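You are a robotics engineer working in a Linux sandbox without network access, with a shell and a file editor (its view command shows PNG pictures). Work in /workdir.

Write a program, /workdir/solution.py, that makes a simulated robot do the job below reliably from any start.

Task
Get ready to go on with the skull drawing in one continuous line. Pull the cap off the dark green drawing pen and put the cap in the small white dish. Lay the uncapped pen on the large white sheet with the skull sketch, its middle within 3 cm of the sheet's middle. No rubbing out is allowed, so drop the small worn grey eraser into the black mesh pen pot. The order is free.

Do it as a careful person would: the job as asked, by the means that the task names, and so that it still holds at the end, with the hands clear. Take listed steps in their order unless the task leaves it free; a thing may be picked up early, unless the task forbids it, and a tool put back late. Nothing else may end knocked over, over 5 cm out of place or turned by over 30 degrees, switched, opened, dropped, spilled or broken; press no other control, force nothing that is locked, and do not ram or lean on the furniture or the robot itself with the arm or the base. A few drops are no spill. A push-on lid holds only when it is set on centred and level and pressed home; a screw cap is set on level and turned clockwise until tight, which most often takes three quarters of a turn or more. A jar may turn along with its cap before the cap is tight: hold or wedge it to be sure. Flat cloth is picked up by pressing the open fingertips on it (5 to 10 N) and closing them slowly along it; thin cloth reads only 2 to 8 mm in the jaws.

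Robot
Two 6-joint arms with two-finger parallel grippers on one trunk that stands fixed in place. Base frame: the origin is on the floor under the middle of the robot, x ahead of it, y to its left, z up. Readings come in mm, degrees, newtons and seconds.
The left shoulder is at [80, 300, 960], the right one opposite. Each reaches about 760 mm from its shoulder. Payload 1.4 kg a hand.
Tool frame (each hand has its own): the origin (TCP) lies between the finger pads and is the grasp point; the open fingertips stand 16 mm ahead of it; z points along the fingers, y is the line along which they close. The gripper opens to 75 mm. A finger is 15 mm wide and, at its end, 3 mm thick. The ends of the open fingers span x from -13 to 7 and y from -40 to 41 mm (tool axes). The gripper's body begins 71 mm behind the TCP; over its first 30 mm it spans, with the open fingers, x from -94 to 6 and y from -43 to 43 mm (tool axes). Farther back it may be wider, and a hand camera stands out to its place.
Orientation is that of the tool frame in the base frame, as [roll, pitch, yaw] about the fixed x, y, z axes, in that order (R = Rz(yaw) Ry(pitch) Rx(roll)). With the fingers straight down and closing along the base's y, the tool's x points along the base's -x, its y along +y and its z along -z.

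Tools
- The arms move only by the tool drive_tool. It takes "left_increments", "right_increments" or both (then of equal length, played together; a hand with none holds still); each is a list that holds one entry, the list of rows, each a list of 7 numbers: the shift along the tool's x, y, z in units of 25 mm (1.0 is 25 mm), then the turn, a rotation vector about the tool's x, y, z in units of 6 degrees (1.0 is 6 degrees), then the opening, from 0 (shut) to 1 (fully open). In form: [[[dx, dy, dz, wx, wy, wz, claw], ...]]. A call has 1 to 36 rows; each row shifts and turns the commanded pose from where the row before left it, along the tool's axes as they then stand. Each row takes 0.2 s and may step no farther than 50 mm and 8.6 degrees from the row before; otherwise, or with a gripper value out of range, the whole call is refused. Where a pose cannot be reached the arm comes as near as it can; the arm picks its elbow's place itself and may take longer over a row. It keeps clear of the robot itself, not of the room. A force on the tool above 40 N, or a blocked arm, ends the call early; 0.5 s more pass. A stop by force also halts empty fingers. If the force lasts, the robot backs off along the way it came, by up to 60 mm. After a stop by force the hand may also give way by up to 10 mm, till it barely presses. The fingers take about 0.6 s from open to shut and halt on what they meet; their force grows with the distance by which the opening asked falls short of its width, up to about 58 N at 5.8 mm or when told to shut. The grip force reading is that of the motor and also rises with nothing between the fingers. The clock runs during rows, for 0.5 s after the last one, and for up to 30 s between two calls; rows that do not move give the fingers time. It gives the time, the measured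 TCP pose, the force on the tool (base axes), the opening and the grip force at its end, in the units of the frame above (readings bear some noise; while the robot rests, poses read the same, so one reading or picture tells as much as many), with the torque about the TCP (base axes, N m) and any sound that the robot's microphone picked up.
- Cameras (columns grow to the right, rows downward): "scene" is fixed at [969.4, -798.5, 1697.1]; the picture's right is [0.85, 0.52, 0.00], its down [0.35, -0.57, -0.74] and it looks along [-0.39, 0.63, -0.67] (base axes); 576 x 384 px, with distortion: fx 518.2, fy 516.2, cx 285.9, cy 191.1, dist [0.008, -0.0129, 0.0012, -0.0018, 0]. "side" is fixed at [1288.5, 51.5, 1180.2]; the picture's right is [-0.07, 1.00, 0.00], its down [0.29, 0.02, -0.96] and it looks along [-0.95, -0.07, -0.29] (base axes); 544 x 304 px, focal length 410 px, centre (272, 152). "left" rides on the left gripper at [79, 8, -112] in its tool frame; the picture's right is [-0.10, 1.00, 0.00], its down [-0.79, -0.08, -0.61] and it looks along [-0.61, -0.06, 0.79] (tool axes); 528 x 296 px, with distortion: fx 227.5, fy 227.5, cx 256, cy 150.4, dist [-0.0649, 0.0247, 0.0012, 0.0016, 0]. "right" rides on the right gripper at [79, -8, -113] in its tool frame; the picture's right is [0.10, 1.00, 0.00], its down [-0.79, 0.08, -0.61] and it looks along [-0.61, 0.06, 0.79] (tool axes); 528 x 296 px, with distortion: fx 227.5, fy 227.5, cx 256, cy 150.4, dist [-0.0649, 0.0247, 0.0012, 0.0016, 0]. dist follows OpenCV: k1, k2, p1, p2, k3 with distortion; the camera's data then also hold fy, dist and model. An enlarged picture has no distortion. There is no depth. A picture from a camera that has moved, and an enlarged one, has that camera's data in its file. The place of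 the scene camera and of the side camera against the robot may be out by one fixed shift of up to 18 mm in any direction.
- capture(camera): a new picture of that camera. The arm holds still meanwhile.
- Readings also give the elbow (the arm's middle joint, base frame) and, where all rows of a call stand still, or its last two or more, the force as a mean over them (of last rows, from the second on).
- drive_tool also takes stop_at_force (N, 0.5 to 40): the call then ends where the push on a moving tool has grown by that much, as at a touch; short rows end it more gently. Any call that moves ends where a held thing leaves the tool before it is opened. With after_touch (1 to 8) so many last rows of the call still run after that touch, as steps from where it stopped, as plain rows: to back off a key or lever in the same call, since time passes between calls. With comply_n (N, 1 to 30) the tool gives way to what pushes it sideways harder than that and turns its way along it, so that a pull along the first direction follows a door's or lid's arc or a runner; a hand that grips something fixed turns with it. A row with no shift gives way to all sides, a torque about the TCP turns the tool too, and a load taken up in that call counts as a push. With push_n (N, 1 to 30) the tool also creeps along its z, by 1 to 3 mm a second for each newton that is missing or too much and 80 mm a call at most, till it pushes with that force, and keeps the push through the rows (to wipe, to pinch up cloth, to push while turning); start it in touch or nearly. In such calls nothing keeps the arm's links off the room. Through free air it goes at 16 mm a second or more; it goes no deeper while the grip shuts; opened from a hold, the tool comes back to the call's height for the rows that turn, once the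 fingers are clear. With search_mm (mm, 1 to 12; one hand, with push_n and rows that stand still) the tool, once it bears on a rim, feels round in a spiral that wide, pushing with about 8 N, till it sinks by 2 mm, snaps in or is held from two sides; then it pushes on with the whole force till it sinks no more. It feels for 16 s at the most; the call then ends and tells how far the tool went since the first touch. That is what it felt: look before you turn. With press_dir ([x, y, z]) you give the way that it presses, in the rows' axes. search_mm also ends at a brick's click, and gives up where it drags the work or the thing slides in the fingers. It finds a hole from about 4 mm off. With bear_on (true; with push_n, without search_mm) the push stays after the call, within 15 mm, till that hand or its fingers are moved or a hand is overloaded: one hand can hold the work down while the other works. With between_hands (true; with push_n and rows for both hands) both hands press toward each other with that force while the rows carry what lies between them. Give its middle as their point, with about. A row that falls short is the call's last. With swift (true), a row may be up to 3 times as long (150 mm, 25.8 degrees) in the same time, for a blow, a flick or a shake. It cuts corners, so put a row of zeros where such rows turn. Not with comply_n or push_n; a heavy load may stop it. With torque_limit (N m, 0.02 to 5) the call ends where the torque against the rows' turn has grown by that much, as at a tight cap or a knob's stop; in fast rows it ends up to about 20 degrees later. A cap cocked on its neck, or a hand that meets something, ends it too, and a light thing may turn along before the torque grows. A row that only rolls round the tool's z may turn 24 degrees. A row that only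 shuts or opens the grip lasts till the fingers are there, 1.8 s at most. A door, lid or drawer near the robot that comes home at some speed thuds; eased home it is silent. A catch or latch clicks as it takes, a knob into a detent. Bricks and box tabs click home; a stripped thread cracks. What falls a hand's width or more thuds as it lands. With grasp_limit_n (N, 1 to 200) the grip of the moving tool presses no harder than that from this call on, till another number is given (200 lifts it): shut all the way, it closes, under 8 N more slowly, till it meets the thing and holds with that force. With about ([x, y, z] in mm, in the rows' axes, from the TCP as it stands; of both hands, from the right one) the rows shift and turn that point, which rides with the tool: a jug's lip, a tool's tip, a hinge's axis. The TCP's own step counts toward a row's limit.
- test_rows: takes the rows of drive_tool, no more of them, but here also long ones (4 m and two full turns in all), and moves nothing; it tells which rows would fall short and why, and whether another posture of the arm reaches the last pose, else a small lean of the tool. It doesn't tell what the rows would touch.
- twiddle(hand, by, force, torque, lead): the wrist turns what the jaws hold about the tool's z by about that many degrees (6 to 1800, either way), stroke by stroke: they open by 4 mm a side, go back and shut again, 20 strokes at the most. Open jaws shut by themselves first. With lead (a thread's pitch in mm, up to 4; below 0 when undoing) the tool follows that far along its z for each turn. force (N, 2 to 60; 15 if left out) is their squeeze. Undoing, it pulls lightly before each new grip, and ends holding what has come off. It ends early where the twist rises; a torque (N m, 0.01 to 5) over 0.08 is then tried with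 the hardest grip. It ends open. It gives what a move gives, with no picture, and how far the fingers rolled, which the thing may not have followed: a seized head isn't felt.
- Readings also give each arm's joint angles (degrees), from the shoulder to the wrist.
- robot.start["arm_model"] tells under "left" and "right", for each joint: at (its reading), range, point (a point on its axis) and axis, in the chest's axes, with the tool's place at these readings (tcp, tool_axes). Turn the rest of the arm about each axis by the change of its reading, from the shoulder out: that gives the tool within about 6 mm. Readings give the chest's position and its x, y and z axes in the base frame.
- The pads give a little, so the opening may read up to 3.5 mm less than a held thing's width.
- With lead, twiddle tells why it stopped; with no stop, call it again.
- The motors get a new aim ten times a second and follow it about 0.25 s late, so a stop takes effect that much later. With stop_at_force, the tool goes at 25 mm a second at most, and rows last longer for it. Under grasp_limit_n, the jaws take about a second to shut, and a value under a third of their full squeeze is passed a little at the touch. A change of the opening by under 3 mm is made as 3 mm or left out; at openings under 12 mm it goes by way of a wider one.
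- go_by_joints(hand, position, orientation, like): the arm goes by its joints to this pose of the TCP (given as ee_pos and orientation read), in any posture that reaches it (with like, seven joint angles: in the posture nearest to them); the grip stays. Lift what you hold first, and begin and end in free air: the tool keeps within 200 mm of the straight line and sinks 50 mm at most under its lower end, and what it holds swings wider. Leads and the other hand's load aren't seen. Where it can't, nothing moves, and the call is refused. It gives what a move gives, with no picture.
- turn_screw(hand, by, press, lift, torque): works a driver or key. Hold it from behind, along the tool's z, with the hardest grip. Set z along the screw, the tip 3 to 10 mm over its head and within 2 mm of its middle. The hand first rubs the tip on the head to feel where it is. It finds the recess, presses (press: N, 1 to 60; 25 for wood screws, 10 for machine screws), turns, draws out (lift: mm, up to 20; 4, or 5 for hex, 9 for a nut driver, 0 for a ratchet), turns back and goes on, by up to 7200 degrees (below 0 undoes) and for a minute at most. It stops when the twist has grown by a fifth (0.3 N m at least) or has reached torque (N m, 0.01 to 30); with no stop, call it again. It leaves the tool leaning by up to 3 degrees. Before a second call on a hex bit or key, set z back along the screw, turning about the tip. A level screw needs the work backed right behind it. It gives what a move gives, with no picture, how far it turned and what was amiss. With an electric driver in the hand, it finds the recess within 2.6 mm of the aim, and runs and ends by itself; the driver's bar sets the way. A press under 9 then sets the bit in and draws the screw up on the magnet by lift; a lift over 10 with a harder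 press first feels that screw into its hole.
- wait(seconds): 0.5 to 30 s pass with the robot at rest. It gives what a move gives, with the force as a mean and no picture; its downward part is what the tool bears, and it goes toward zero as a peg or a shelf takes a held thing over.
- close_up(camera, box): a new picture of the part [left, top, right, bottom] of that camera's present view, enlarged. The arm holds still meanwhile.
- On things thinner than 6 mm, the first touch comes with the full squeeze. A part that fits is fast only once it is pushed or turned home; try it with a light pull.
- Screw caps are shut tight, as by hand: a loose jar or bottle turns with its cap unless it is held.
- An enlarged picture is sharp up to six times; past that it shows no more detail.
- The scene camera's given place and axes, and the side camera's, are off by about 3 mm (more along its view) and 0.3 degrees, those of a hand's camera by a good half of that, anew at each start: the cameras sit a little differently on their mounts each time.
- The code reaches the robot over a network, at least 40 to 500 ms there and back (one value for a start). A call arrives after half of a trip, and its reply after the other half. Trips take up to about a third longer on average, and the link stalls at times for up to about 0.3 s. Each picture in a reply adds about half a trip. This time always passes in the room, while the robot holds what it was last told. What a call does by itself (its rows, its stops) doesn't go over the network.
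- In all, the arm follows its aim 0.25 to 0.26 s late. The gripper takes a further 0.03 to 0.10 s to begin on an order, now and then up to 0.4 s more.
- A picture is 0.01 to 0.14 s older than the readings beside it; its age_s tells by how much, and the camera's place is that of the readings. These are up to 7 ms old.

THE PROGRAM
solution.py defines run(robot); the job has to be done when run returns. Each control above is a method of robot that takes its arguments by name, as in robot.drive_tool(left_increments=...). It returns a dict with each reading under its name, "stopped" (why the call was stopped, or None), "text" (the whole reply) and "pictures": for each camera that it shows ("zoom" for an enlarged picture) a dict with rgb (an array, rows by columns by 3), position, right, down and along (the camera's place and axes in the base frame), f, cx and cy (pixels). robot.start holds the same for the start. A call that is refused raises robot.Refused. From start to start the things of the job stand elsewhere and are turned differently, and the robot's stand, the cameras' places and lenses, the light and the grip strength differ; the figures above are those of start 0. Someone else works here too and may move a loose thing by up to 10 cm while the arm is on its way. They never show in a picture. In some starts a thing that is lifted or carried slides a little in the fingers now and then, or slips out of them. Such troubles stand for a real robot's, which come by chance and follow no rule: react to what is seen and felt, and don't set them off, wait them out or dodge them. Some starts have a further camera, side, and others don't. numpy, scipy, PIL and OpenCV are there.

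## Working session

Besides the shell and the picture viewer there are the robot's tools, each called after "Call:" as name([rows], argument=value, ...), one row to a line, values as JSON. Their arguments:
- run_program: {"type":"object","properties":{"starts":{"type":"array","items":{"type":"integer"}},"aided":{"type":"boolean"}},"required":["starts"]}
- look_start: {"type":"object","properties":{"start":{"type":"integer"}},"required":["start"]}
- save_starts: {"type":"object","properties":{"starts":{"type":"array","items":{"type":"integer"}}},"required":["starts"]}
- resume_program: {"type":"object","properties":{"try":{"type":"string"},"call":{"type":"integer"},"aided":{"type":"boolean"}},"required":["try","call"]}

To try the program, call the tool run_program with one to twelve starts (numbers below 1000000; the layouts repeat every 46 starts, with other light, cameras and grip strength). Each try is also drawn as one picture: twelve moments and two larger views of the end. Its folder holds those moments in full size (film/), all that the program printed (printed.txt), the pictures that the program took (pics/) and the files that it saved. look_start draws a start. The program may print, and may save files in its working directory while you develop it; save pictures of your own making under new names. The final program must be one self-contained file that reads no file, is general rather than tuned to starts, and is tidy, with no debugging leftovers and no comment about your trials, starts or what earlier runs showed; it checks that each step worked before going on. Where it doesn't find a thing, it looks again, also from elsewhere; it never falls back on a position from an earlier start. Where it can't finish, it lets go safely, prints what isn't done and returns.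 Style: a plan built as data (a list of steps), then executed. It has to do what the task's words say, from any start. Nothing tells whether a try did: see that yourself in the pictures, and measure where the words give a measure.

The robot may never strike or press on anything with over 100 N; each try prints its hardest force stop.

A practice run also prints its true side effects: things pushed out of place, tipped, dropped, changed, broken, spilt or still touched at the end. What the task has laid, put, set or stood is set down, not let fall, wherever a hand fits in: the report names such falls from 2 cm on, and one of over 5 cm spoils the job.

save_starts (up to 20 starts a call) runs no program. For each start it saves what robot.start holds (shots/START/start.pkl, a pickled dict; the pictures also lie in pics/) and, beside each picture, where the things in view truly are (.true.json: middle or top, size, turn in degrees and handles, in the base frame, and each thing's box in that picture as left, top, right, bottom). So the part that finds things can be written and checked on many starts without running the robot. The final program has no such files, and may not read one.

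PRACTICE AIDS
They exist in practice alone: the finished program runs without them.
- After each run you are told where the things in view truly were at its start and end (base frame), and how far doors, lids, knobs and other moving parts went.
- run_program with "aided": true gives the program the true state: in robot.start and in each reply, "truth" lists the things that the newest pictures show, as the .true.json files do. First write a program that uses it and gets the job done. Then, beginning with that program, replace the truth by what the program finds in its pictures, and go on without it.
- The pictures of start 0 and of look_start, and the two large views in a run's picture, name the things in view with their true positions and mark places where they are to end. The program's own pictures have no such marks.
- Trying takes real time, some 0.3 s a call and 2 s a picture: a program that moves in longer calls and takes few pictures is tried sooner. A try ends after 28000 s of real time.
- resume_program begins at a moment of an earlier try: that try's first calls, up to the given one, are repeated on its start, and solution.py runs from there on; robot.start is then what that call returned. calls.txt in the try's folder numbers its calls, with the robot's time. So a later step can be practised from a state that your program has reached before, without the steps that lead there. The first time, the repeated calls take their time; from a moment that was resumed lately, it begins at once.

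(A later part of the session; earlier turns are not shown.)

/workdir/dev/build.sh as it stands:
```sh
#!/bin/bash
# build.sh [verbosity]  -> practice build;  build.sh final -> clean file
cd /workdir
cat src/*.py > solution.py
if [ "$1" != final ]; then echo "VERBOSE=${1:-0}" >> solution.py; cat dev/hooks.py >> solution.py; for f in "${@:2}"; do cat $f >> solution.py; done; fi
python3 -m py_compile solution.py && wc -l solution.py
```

Call:
run_program(starts=[59,103,104,140,144,145,147,148], aided=true)

```text
start 59: the program ran to its end; ended at 166 s after 136 calls; force stops 0; side effects: none; picture: runs/028_start59/film.png
truly, at the start (base frame, mm): drawing pen middle [411.0, 12.0, 756.0], turned 133.0 degrees; mixing dish middle [278.0, 77.0, 765.0], turned 91.0 degrees; drawing sheet middle [639.0, 209.0, 750.0], its own corners [[390.0, 250.0, 750.0], [679.0, -42.0, 758.0], [890.0, 169.0, 754.0], [593.0, 465.0, 754.0]], 100% lying open; worn eraser middle [509.0, -256.0, 754.0], turned 175.0 degrees; pen pot middle [640.0, -121.0, 799.0], turned 2.0 degrees; blank sheet middle [441.0, 527.0, 750.0], its own corners [[262.0, 500.0, 750.0], [407.0, 349.0, 753.0], [620.0, 555.0, 757.0], [475.0, 706.0, 750.0]], 100% lying open; brown wrapping paper middle [297.0, 514.0, 752.0], its own corners [[133.0, 507.0, 750.0], [330.0, 389.0, 752.0], [475.0, 516.0, 753.0], [217.0, 689.0, 756.0]], 100% lying open; buff packing paper middle [318.0, 542.0, 752.0], its own corners [[117.0, 575.0, 756.0], [341.0, 357.0, 760.0], [509.0, 515.0, 761.0], [286.0, 745.0, 756.0]], 100% lying open; pen cap middle [367.0, -27.0, 756.0], turned 133.0 degrees; white pastel pencil middle [640.0, 547.0, 754.0], turned -52.0 degrees; model skull middle [782.0, 496.0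, 826.0], turned -5.0 degrees
truly, at the end (base frame, mm): drawing pen middle [630.0, 213.0, 756.0], turned -110.0 degrees; mixing dish middle [278.0, 77.0, 765.0], turned 91.0 degrees; drawing sheet middle [641.0, 215.0, 750.0], its own corners [[393.0, 260.0, 750.0], [676.0, -37.0, 758.0], [891.0, 169.0, 754.0], [600.0, 472.0, 754.0]], 100% lying open; worn eraser middle [657.0, -99.0, 764.0], turned 138.0 degrees; pen pot middle [640.0, -121.0, 799.0], turned 2.0 degrees; brown wrapping paper middle [297.0, 514.0, 752.0], its own corners [[133.0, 507.0, 750.0], [330.0, 389.0, 752.0], [475.0, 516.0, 753.0], [217.0, 689.0, 756.0]], 100% lying open; buff packing paper middle [318.0, 542.0, 752.0], its own corners [[117.0, 575.0, 756.0], [341.0, 357.0, 760.0], [509.0, 515.0, 761.0], [286.0, 745.0, 756.0]], 100% lying open; blank sheet middle [441.0, 527.0, 750.0], its own corners [[262.0, 500.0, 750.0], [407.0, 349.0, 753.0], [620.0, 555.0, 757.0], [475.0, 706.0, 750.0]], 100% lying open; white pastel pencil middle [640.0, 547.0, 754.0], turned -52.0 degrees; pen cap middle [289.0, 83.0, 763.0], turned 19.0 degrees
truly, parts that move: turntable plate turns from 0 (shut) to 360 (open) degrees: -0 at the start, -0 to -0 on the way, -0 at the end
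!! injected drop of pen at [424.6 174.1 813.3]
!! call 86 deliver it slipped out of the fingers
!! injected drop of cap at [303.4  50.4 856.9]
!! call 91 deliver it slipped out of the fingers
The job is done.
calls 136 pics 60 cpu 17

start 103: the program ran to its end; ended at 190 s after 147 calls; force stops 0; side effects: none; picture: runs/028_start103/film.png
truly, at the start (base frame, mm): drawing pen middle [447.0, 48.0, 756.0], turned 133.0 degrees; mixing dish middle [278.0, 162.0, 765.0], turned 134.0 degrees; drawing sheet middle [674.0, 245.0, 750.0], its own corners [[425.0, 285.0, 750.0], [714.0, -7.0, 758.0], [925.0, 204.0, 754.0], [628.0, 501.0, 754.0]], 100% lying open; worn eraser middle [585.0, -35.0, 754.0], turned -9.0 degrees; pen pot middle [609.0, -152.0, 799.0], turned -96.0 degrees; brown wrapping paper middle [333.0, 550.0, 752.0], its own corners [[169.0, 543.0, 750.0], [365.0, 424.0, 752.0], [510.0, 551.0, 753.0], [252.0, 724.0, 756.0]], 100% lying open; blank sheet middle [477.0, 563.0, 750.0], its own corners [[297.0, 535.0, 750.0], [443.0, 384.0, 753.0], [656.0, 591.0, 757.0], [510.0, 741.0, 750.0]], 100% lying open; buff packing paper middle [354.0, 578.0, 752.0], its own corners [[152.0, 611.0, 756.0], [377.0, 392.0, 760.0], [545.0, 550.0, 761.0], [321.0, 780.0, 756.0]], 100% lying open; pen cap middle [402.0, 9.0, 756.0], turned 133.0 degrees; white pastel pencil middle [675.0, 582.0, 754.0], turned -52.0 degrees
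truly, at the end (base frame, mm): drawing pen middle [689.0, 245.0, 756.0], turned -100.0 degrees; mixing dish middle [278.0, 162.0, 765.0], turned 134.0 degrees; drawing sheet middle [686.0, 250.0, 750.0], its own corners [[438.0, 299.0, 750.0], [717.0, -3.0, 758.0], [935.0, 201.0, 754.0], [649.0, 507.0, 754.0]], 100% lying open; worn eraser middle [618.0, -159.0, 763.0], turned 34.0 degrees; pen pot middle [608.0, -152.0, 799.0], turned -96.0 degrees; brown wrapping paper middle [333.0, 550.0, 752.0], its own corners [[169.0, 543.0, 750.0], [365.0, 424.0, 752.0], [510.0, 551.0, 753.0], [252.0, 724.0, 756.0]], 100% lying open; buff packing paper middle [354.0, 578.0, 752.0], its own corners [[152.0, 611.0, 756.0], [377.0, 392.0, 760.0], [545.0, 550.0, 761.0], [321.0, 780.0, 756.0]], 100% lying open; blank sheet middle [477.0, 563.0, 750.0], its own corners [[297.0, 535.0, 750.0], [443.0, 384.0, 753.0], [656.0, 591.0, 757.0], [510.0, 741.0, 750.0]], 100% lying open; pen cap middle [292.0, 169.0, 765.0], turned 124.0 degrees; white pastel pencil middle [675.0, 582.0, 754.0], turned -52.0 degrees
!! injected drop of pen at [558.5 264.6 823.3]
!! call 87 deliver it slipped out of the fingers
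!! injected drop of cap at [287.5 159.2 862.5]
!! call 92 deliver it slipped out of the fingers
The job is done.
calls 147 pics 63 cpu 16

start 104: the program ran to its end; ended at 196 s after 166 calls; force stops 0; side effects: none; picture: runs/028_start104/film.png
truly, at the start (base frame, mm): drawing pen middle [447.0, 48.0, 756.0], turned 133.0 degrees; mixing dish middle [354.0, 260.0, 765.0], turned 6.0 degrees; drawing sheet middle [674.0, 245.0, 750.0], its own corners [[425.0, 285.0, 750.0], [714.0, -7.0, 758.0], [925.0, 204.0, 754.0], [628.0, 501.0, 754.0]], 100% lying open; worn eraser middle [444.0, -41.0, 754.0], turned -127.0 degrees; pen pot middle [672.0, -190.0, 799.0], turned -161.0 degrees; brown wrapping paper middle [333.0, 550.0, 752.0], its own corners [[169.0, 543.0, 750.0], [365.0, 424.0, 752.0], [510.0, 551.0, 753.0], [252.0, 724.0, 756.0]], 100% lying open; blank sheet middle [477.0, 563.0, 750.0], its own corners [[297.0, 535.0, 750.0], [443.0, 384.0, 753.0], [656.0, 591.0, 757.0], [510.0, 741.0, 750.0]], 100% lying open; buff packing paper middle [354.0, 578.0, 752.0], its own corners [[152.0, 611.0, 756.0], [377.0, 392.0, 760.0], [545.0, 550.0, 761.0], [321.0, 780.0, 756.0]], 100% lying open; pen cap middle [402.0, 9.0, 756.0], turned 133.0 degrees; white pastel pencil middle [675.0, 582.0, 754.0], turned -52.0 degrees
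truly, at the end (base frame, mm): drawing pen middle [673.0, 239.0, 756.0], turned -100.0 degrees; mixing dish middle [354.0, 260.0, 765.0], turned 6.0 degrees; drawing sheet middle [674.0, 245.0, 750.0], its own corners [[425.0, 286.0, 750.0], [713.0, -7.0, 758.0], [925.0, 204.0, 754.0], [628.0, 501.0, 754.0]], 100% lying open; worn eraser middle [690.0, -176.0, 764.0], turned 100.0 degrees; pen pot middle [673.0, -190.0, 799.0], turned -161.0 degrees; brown wrapping paper middle [333.0, 550.0, 752.0], its own corners [[169.0, 543.0, 750.0], [365.0, 424.0, 752.0], [510.0, 551.0, 753.0], [252.0, 724.0, 756.0]], 100% lying open; buff packing paper middle [354.0, 578.0, 752.0], its own corners [[152.0, 611.0, 756.0], [377.0, 392.0, 760.0], [545.0, 550.0, 761.0], [321.0, 780.0, 756.0]], 100% lying open; blank sheet middle [477.0, 563.0, 750.0], its own corners [[297.0, 535.0, 750.0], [443.0, 384.0, 753.0], [656.0, 591.0, 757.0], [510.0, 741.0, 750.0]], 100% lying open; pen cap middle [364.0, 260.0, 763.0], turned -179.0 degrees; white pastel pencil middle [675.0, 582.0, 754.0], turned -52.0 degrees
!! injected drop of pen at [474.6 179.  819.7]
!! call 88 deliver it slipped out of the fingers
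!! injected drop of cap at [417.8  96.6 830.6]
!! call 93 deliver it slipped out of the fingers
The job is done.
calls 166 pics 70 cpu 20

start 140: the program ran to its end; ended at 208 s after 170 calls; force stops 0; side effects: none; picture: runs/028_start140/film.png
truly, at the start (base frame, mm): drawing pen middle [447.0, 48.0, 756.0], turned 133.0 degrees; mixing dish middle [250.0, 248.0, 765.0], turned -131.0 degrees; drawing sheet middle [674.0, 245.0, 750.0], its own corners [[425.0, 285.0, 750.0], [714.0, -7.0, 758.0], [925.0, 204.0, 754.0], [628.0, 501.0, 754.0]], 100% lying open; worn eraser middle [416.0, -84.0, 754.0], turned -88.0 degrees; pen pot middle [688.0, -128.0, 799.0], turned -85.0 degrees; brown wrapping paper middle [333.0, 550.0, 752.0], its own corners [[169.0, 543.0, 750.0], [365.0, 424.0, 752.0], [510.0, 551.0, 753.0], [252.0, 724.0, 756.0]], 100% lying open; blank sheet middle [477.0, 563.0, 750.0], its own corners [[297.0, 535.0, 750.0], [443.0, 384.0, 753.0], [656.0, 591.0, 757.0], [510.0, 741.0, 750.0]], 100% lying open; buff packing paper middle [354.0, 578.0, 752.0], its own corners [[152.0, 611.0, 756.0], [377.0, 392.0, 760.0], [545.0, 550.0, 761.0], [321.0, 780.0, 756.0]], 100% lying open; pen cap middle [402.0, 9.0, 756.0], turned 133.0 degrees; white pastel pencil middle [675.0, 582.0, 754.0], turned -52.0 degrees
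truly, at the end (base frame, mm): drawing pen middle [668.0, 242.0, 756.0], turned 80.0 degrees; mixing dish middle [250.0, 248.0, 765.0], turned -131.0 degrees; drawing sheet middle [673.0, 250.0, 750.0], its own corners [[424.0, 290.0, 750.0], [713.0, -1.0, 758.0], [924.0, 211.0, 754.0], [626.0, 506.0, 754.0]], 100% lying open; worn eraser middle [688.0, -152.0, 758.0], turned 40.0 degrees; pen pot middle [688.0, -128.0, 799.0], turned -85.0 degrees; brown wrapping paper middle [333.0, 550.0, 752.0], its own corners [[169.0, 543.0, 750.0], [365.0, 424.0, 752.0], [510.0, 551.0, 753.0], [252.0, 724.0, 756.0]], 100% lying open; buff packing paper middle [354.0, 578.0, 752.0], its own corners [[152.0, 611.0, 756.0], [377.0, 392.0, 760.0], [545.0, 550.0, 761.0], [321.0, 780.0, 756.0]], 100% lying open; blank sheet middle [477.0, 563.0, 750.0], its own corners [[297.0, 535.0, 750.0], [443.0, 384.0, 753.0], [656.0, 591.0, 757.0], [510.0, 741.0, 750.0]], 100% lying open; pen cap middle [251.0, 251.0, 763.0], turned 21.0 degrees; white pastel pencil middle [675.0, 582.0, 754.0], turned -52.0 degrees
!! injected drop of pen at [442.3 177.5 820.1]
!! call 93 deliver it slipped out of the fingers
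!! injected drop of cap at [360.5  73.4 829.7]
!! call 98 deliver it slipped out of the fingers
The job is done.
calls 170 pics 74 cpu 22

start 144: the program ran to its end; ended at 185 s after 164 calls; force stops 0; side effects: none; picture: runs/028_start144/film.png
truly, at the start (base frame, mm): drawing pen middle [411.0, 12.0, 756.0], turned 133.0 degrees; mixing dish middle [402.0, 99.0, 765.0], turned -60.0 degrees; drawing sheet middle [639.0, 209.0, 750.0], its own corners [[390.0, 250.0, 750.0], [679.0, -42.0, 758.0], [890.0, 169.0, 754.0], [593.0, 465.0, 754.0]], 100% lying open; worn eraser middle [360.0, -128.0, 754.0], turned -109.0 degrees; pen pot middle [630.0, -170.0, 799.0], turned 24.0 degrees; blank sheet middle [441.0, 527.0, 750.0], its own corners [[262.0, 500.0, 750.0], [407.0, 349.0, 753.0], [620.0, 555.0, 757.0], [475.0, 706.0, 750.0]], 100% lying open; brown wrapping paper middle [297.0, 514.0, 752.0], its own corners [[133.0, 507.0, 750.0], [330.0, 389.0, 752.0], [475.0, 516.0, 753.0], [217.0, 689.0, 756.0]], 100% lying open; buff packing paper middle [318.0, 542.0, 752.0], its own corners [[117.0, 575.0, 756.0], [341.0, 357.0, 760.0], [509.0, 515.0, 761.0], [286.0, 745.0, 756.0]], 100% lying open; pen cap middle [367.0, -27.0, 756.0], turned 133.0 degrees; white pastel pencil middle [640.0, 547.0, 754.0], turned -52.0 degrees; model skull middle [782.0, 496.0, 826.0], turned -5.0 degrees
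truly, at the end (base frame, mm): drawing pen middle [639.0, 207.0, 756.0], turned -130.0 degrees; mixing dish middle [402.0, 99.0, 765.0], turned -60.0 degrees; drawing sheet middle [639.0, 208.0, 750.0], its own corners [[390.0, 248.0, 750.0], [679.0, -43.0, 758.0], [890.0, 168.0, 754.0], [592.0, 464.0, 754.0]], 100% lying open; worn eraser middle [644.0, -182.0, 758.0], turned -115.0 degrees; pen pot middle [630.0, -170.0, 799.0], turned 24.0 degrees; brown wrapping paper middle [297.0, 514.0, 752.0], its own corners [[133.0, 507.0, 750.0], [330.0, 389.0, 752.0], [475.0, 516.0, 753.0], [217.0, 689.0, 756.0]], 100% lying open; buff packing paper middle [318.0, 542.0, 752.0], its own corners [[117.0, 575.0, 756.0], [341.0, 357.0, 760.0], [509.0, 515.0, 761.0], [286.0, 745.0, 756.0]], 100% lying open; blank sheet middle [441.0, 527.0, 750.0], its own corners [[262.0, 500.0, 750.0], [407.0, 349.0, 753.0], [620.0, 555.0, 757.0], [475.0, 706.0, 750.0]], 100% lying open; white pastel pencil middle [640.0, 547.0, 754.0], turned -52.0 degrees; pen cap middle [401.0, 101.0, 763.0], turned 81.0 degrees; turntable plate middle [594.0, 764.0, 788.0], turned to -0.0 degrees (shut 0.0, open 360.0); model turntable middle [594.0, 764.0, 765.0], turned -45.0 degrees
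truly, parts that move: turntable plate turns from 0 (shut) to 360 (open) degrees: -0 at the start, -0 to -0 on the way, -0 at the end
!! injected drop of pen at [539.4 121.9 809.4]
!! call 88 deliver it slipped out of the fingers
!! injected drop of cap at [437.5 -10.3 865. ]
!! call 93 deliver it slipped out of the fingers
The job is done.
calls 164 pics 70 cpu 20

start 145: the program ran to its end; ended at 181 s after 167 calls; force stops 0; side effects: none; picture: runs/028_start145/film.png
truly, at the start (base frame, mm): drawing pen middle [376.0, 48.0, 756.0], turned 133.0 degrees; mixing dish middle [346.0, 197.0, 765.0], turned 176.0 degrees; drawing sheet middle [603.0, 245.0, 750.0], its own corners [[354.0, 285.0, 750.0], [643.0, -7.0, 758.0], [854.0, 204.0, 754.0], [557.0, 501.0, 754.0]], 100% lying open; worn eraser middle [530.0, -234.0, 754.0], turned 131.0 degrees; pen pot middle [596.0, -107.0, 799.0], turned 158.0 degrees; blank sheet middle [406.0, 563.0, 750.0], its own corners [[226.0, 535.0, 750.0], [372.0, 384.0, 753.0], [585.0, 591.0, 757.0], [440.0, 741.0, 750.0]], 100% lying open; brown wrapping paper middle [262.0, 550.0, 752.0], its own corners [[98.0, 543.0, 750.0], [294.0, 424.0, 752.0], [439.0, 551.0, 753.0], [181.0, 724.0, 756.0]], 100% lying open; buff packing paper middle [283.0, 578.0, 752.0], its own corners [[81.0, 611.0, 756.0], [306.0, 392.0, 760.0], [474.0, 550.0, 761.0], [251.0, 780.0, 756.0]], 100% lying open; pen cap middle [332.0, 9.0, 756.0], turned 133.0 degrees; white pastel pencil middle [605.0, 582.0, 754.0], turned -52.0 degrees; ink bottle cap middle [809.0, 341.0, 803.0], turned -25.0 degrees; model skull middle [747.0, 531.0, 826.0], turned -5.0 degrees; ink bottle middle [809.0, 341.0, 778.0], turned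 -25.0 degrees
truly, at the end (base frame, mm): drawing pen middle [605.0, 241.0, 756.0], turned -109.0 degrees; mixing dish middle [346.0, 197.0, 765.0], turned 176.0 degrees; drawing sheet middle [595.0, 241.0, 750.0], its own corners [[348.0, 291.0, 750.0], [626.0, -11.0, 758.0], [845.0, 192.0, 754.0], [559.0, 499.0, 754.0]], 100% lying open; worn eraser middle [598.0, -119.0, 763.0], turned 110.0 degrees; pen pot middle [596.0, -107.0, 799.0], turned 158.0 degrees; brown wrapping paper middle [262.0, 550.0, 752.0], its own corners [[98.0, 543.0, 750.0], [294.0, 424.0, 752.0], [439.0, 551.0, 753.0], [181.0, 724.0, 756.0]], 100% lying open; buff packing paper middle [283.0, 578.0, 752.0], its own corners [[81.0, 611.0, 756.0], [306.0, 392.0, 760.0], [474.0, 550.0, 761.0], [251.0, 780.0, 756.0]], 100% lying open; blank sheet middle [406.0, 563.0, 750.0], its own corners [[226.0, 535.0, 750.0], [372.0, 384.0, 753.0], [585.0, 591.0, 757.0], [440.0, 741.0, 750.0]], 100% lying open; pen cap middle [353.0, 195.0, 763.0], turned -9.0 degrees; white pastel pencil middle [605.0, 582.0, 754.0], turned -52.0 degrees; turntable plate middle [559.0, 799.0, 788.0], turned to -0.0 degrees (shut 0.0, open 360.0)
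truly, parts that move: turntable plate turns from 0 (shut) to 360 (open) degrees: -0 at the start, -0 to -0 on the way, -0 at the end
!! injected drop of pen at [476.5 170.8 812.3]
!! call 87 deliver it slipped out of the fingers
!! injected drop of cap at [374.6 112.2 828.2]
!! call 92 deliver it slipped out of the fingers
The job is done.
calls 167 pics 70 cpu 19

start 147: the program ran to its end; ended at 158 s after 135 calls; force stops 0; side effects: none; picture: runs/028_start147/film.png
truly, at the start (base frame, mm): drawing pen middle [447.0, 48.0, 756.0], turned 133.0 degrees; mixing dish middle [403.0, 208.0, 765.0], turned -95.0 degrees; drawing sheet middle [674.0, 245.0, 750.0], its own corners [[425.0, 285.0, 750.0], [714.0, -7.0, 758.0], [925.0, 204.0, 754.0], [628.0, 501.0, 754.0]], 100% lying open; worn eraser middle [486.0, -9.0, 754.0], turned -54.0 degrees; pen pot middle [600.0, -9.0, 799.0], turned -26.0 degrees; brown wrapping paper middle [333.0, 550.0, 752.0], its own corners [[169.0, 543.0, 750.0], [365.0, 424.0, 752.0], [510.0, 551.0, 753.0], [252.0, 724.0, 756.0]], 100% lying open; blank sheet middle [477.0, 563.0, 750.0], its own corners [[297.0, 535.0, 750.0], [443.0, 384.0, 753.0], [656.0, 591.0, 757.0], [510.0, 741.0, 750.0]], 100% lying open; buff packing paper middle [354.0, 578.0, 752.0], its own corners [[152.0, 611.0, 756.0], [377.0, 392.0, 760.0], [545.0, 550.0, 761.0], [321.0, 780.0, 756.0]], 100% lying open; pen cap middle [402.0, 9.0, 756.0], turned 133.0 degrees; white pastel pencil middle [675.0, 582.0, 754.0], turned -52.0 degrees
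truly, at the end (base frame, mm): drawing pen middle [676.0, 241.0, 756.0], turned -120.0 degrees; mixing dish middle [403.0, 208.0, 765.0], turned -95.0 degrees; drawing sheet middle [665.0, 236.0, 750.0], its own corners [[418.0, 285.0, 750.0], [697.0, -16.0, 758.0], [915.0, 187.0, 754.0], [628.0, 493.0, 754.0]], 100% lying open; worn eraser middle [614.0, -4.0, 764.0], turned -96.0 degrees; pen pot middle [600.0, -9.0, 799.0], turned -26.0 degrees; brown wrapping paper middle [333.0, 550.0, 752.0], its own corners [[169.0, 543.0, 750.0], [365.0, 424.0, 752.0], [510.0, 551.0, 753.0], [252.0, 724.0, 756.0]], 100% lying open; buff packing paper middle [354.0, 578.0, 752.0], its own corners [[152.0, 611.0, 756.0], [377.0, 392.0, 760.0], [545.0, 550.0, 761.0], [321.0, 780.0, 756.0]], 100% lying open; blank sheet middle [477.0, 563.0, 750.0], its own corners [[297.0, 535.0, 750.0], [443.0, 384.0, 753.0], [656.0, 591.0, 757.0], [510.0, 741.0, 750.0]], 100% lying open; pen cap middle [420.0, 204.0, 764.0], turned -15.0 degrees; white pastel pencil middle [675.0, 582.0, 754.0], turned -52.0 degrees
!! injected drop of pen at [506.3 196.5 823.5]
!! call 86 deliver it slipped out of the fingers
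!! injected drop of cap at [399.5 203.2 855.7]
!! call 91 deliver it slipped out of the fingers
The job is done.
calls 135 pics 58 cpu 16

start 148: the program ran to its end; ended at 159 s after 140 calls; force stops 0; side effects: none; picture: runs/028_start148/film.png
truly, at the start (base frame, mm): drawing pen middle [447.0, 48.0, 756.0], turned 133.0 degrees; mixing dish middle [313.0, 197.0, 765.0], turned 63.0 degrees; drawing sheet middle [674.0, 245.0, 750.0], its own corners [[425.0, 285.0, 750.0], [714.0, -7.0, 758.0], [925.0, 204.0, 754.0], [628.0, 501.0, 754.0]], 100% lying open; worn eraser middle [563.0, 43.0, 754.0], turned 177.0 degrees; pen pot middle [610.0, -167.0, 799.0], turned -122.0 degrees; brown wrapping paper middle [333.0, 550.0, 752.0], its own corners [[169.0, 543.0, 750.0], [365.0, 424.0, 752.0], [510.0, 551.0, 753.0], [252.0, 724.0, 756.0]], 100% lying open; blank sheet middle [477.0, 563.0, 750.0], its own corners [[297.0, 535.0, 750.0], [443.0, 384.0, 753.0], [656.0, 591.0, 757.0], [510.0, 741.0, 750.0]], 100% lying open; buff packing paper middle [354.0, 578.0, 752.0], its own corners [[152.0, 611.0, 756.0], [377.0, 392.0, 760.0], [545.0, 550.0, 761.0], [321.0, 780.0, 756.0]], 100% lying open; pen cap middle [402.0, 9.0, 756.0], turned 133.0 degrees; white pastel pencil middle [675.0, 582.0, 754.0], turned -52.0 degrees
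truly, at the end (base frame, mm): drawing pen middle [672.0, 240.0, 756.0], turned -110.0 degrees; mixing dish middle [313.0, 197.0, 765.0], turned 63.0 degrees; drawing sheet middle [669.0, 241.0, 750.0], its own corners [[420.0, 280.0, 750.0], [710.0, -11.0, 758.0], [920.0, 201.0, 754.0], [621.0, 496.0, 754.0]], 100% lying open; worn eraser middle [600.0, -171.0, 758.0], turned 166.0 degrees; pen pot middle [610.0, -167.0, 799.0], turned -121.0 degrees; brown wrapping paper middle [333.0, 550.0, 752.0], its own corners [[169.0, 543.0, 750.0], [365.0, 424.0, 752.0], [510.0, 551.0, 753.0], [252.0, 724.0, 756.0]], 100% lying open; buff packing paper middle [354.0, 578.0, 752.0], its own corners [[152.0, 611.0, 756.0], [377.0, 392.0, 760.0], [545.0, 550.0, 761.0], [321.0, 780.0, 756.0]], 100% lying open; blank sheet middle [477.0, 563.0, 750.0], its own corners [[297.0, 535.0, 750.0], [443.0, 384.0, 753.0], [656.0, 591.0, 757.0], [510.0, 741.0, 750.0]], 100% lying open; pen cap middle [301.0, 197.0, 763.0], turned -162.0 degrees; white pastel pencil middle [675.0, 582.0, 754.0], turned -52.0 degrees
!! injected drop of pen at [529.4 174.5 814.7]
!! call 90 deliver it slipped out of the fingers
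!! injected drop of cap at [346.  160.5 864.1]
!! call 95 deliver it slipped out of the fingers
The job is done.
calls 140 pics 57 cpu 15
```

```bash
cd /workdir && dev/build.sh final && awk 'length>120' solution.py; grep -n -i -E "truth|open\(|pickle|debug|trial|start [0-9]|TODO|print\(" solution.py; python3 -m pyflakes solution.py 2>&1 | head; grep -n "#" solution.py | grep -v "# ----" | cut -c1-130; cp solution.py dev/final_v1.py; md5sum solution.py
```

```text
1531 solution.py
251:    def footprint(self, points):
287:        seen *= (depth > 20) & (self.footprint(points) < coarsest)
693:        return view.rays(view.pixels(points)[0]), np.reshape(found, (-1, 2)), np.maximum(view.footprint(points) / 2, 1)
1529:        print(f"Not done: {step.task} ({reason}).")
1531:        print("The job is done.")
python3.13: No module named pyflakes
116:    parts: list           # convex point sets that make up the outline, standing on z = 0
117:    colour: str           # the View's map in which it stands out
118:    middle: float         # height of its middle
119:    margin: float         # width of the band round it that must be of another colour
120:    wall: tuple = None    # a segment and its thickness, swept round the thing's axis
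121:    lying: bool = False   # its axis is its own x, which runs from the nib to the cap
122:    seen: float = 0.6     # how much of it must be in sight where it is not expected
123:    match: tuple = (0.5, 0.5)     # how well a sighting must match where it is expected, and elsewhere
306:NUDGE = 140.0             # how far from its last spot a thing is still taken for the same
311:    spot: np.ndarray      # x, y, yaw
312:    match: float          # colour inside the outline less colour round it; 1 at best
313:    seen: float           # share of the outline that is in sight
744:    grip: np.ndarray      # facing, lean, along
745:    width: float          # what the jaws read when they took it
1090:    widths: tuple         # what the jaws may read on it
1091:    opening: float        # how wide they come down on it
1092:    squeeze: float        # N
1093:    facings: tuple        # headings of the hand against the thing's yaw
1098:    floor: float          # height of the fingertips as they let go
1099:    heights: tuple        # how far over that the hand stops to look
1100:    tilts: tuple          # by how much its lean may differ from that at the grasp
1101:    upset: float          # cost of each degree of that
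1102:    touch: bool = False   # whether it sinks on till it touches
1117:SKID = 0.07               # how far a hand slides outward as it presses on the desk, for each degree of lean
1123:POT_SHIFT = 35.0          # how far from its place the pot may be set
1153:        self.free = None              # for each point of the map, how far bare desk reaches round it
1154:        self.capped = True            # None where only a look can tell
1156:        self.pot_home = None          # where the pot stood, once it has had to be moved
1480:    after: tuple = ()     # steps that must be done first
1481:    handles: tuple = ()   # things that are set down again if the step goes wrong
01dfffb471aa0a704e837471132b94c4  solution.py
```

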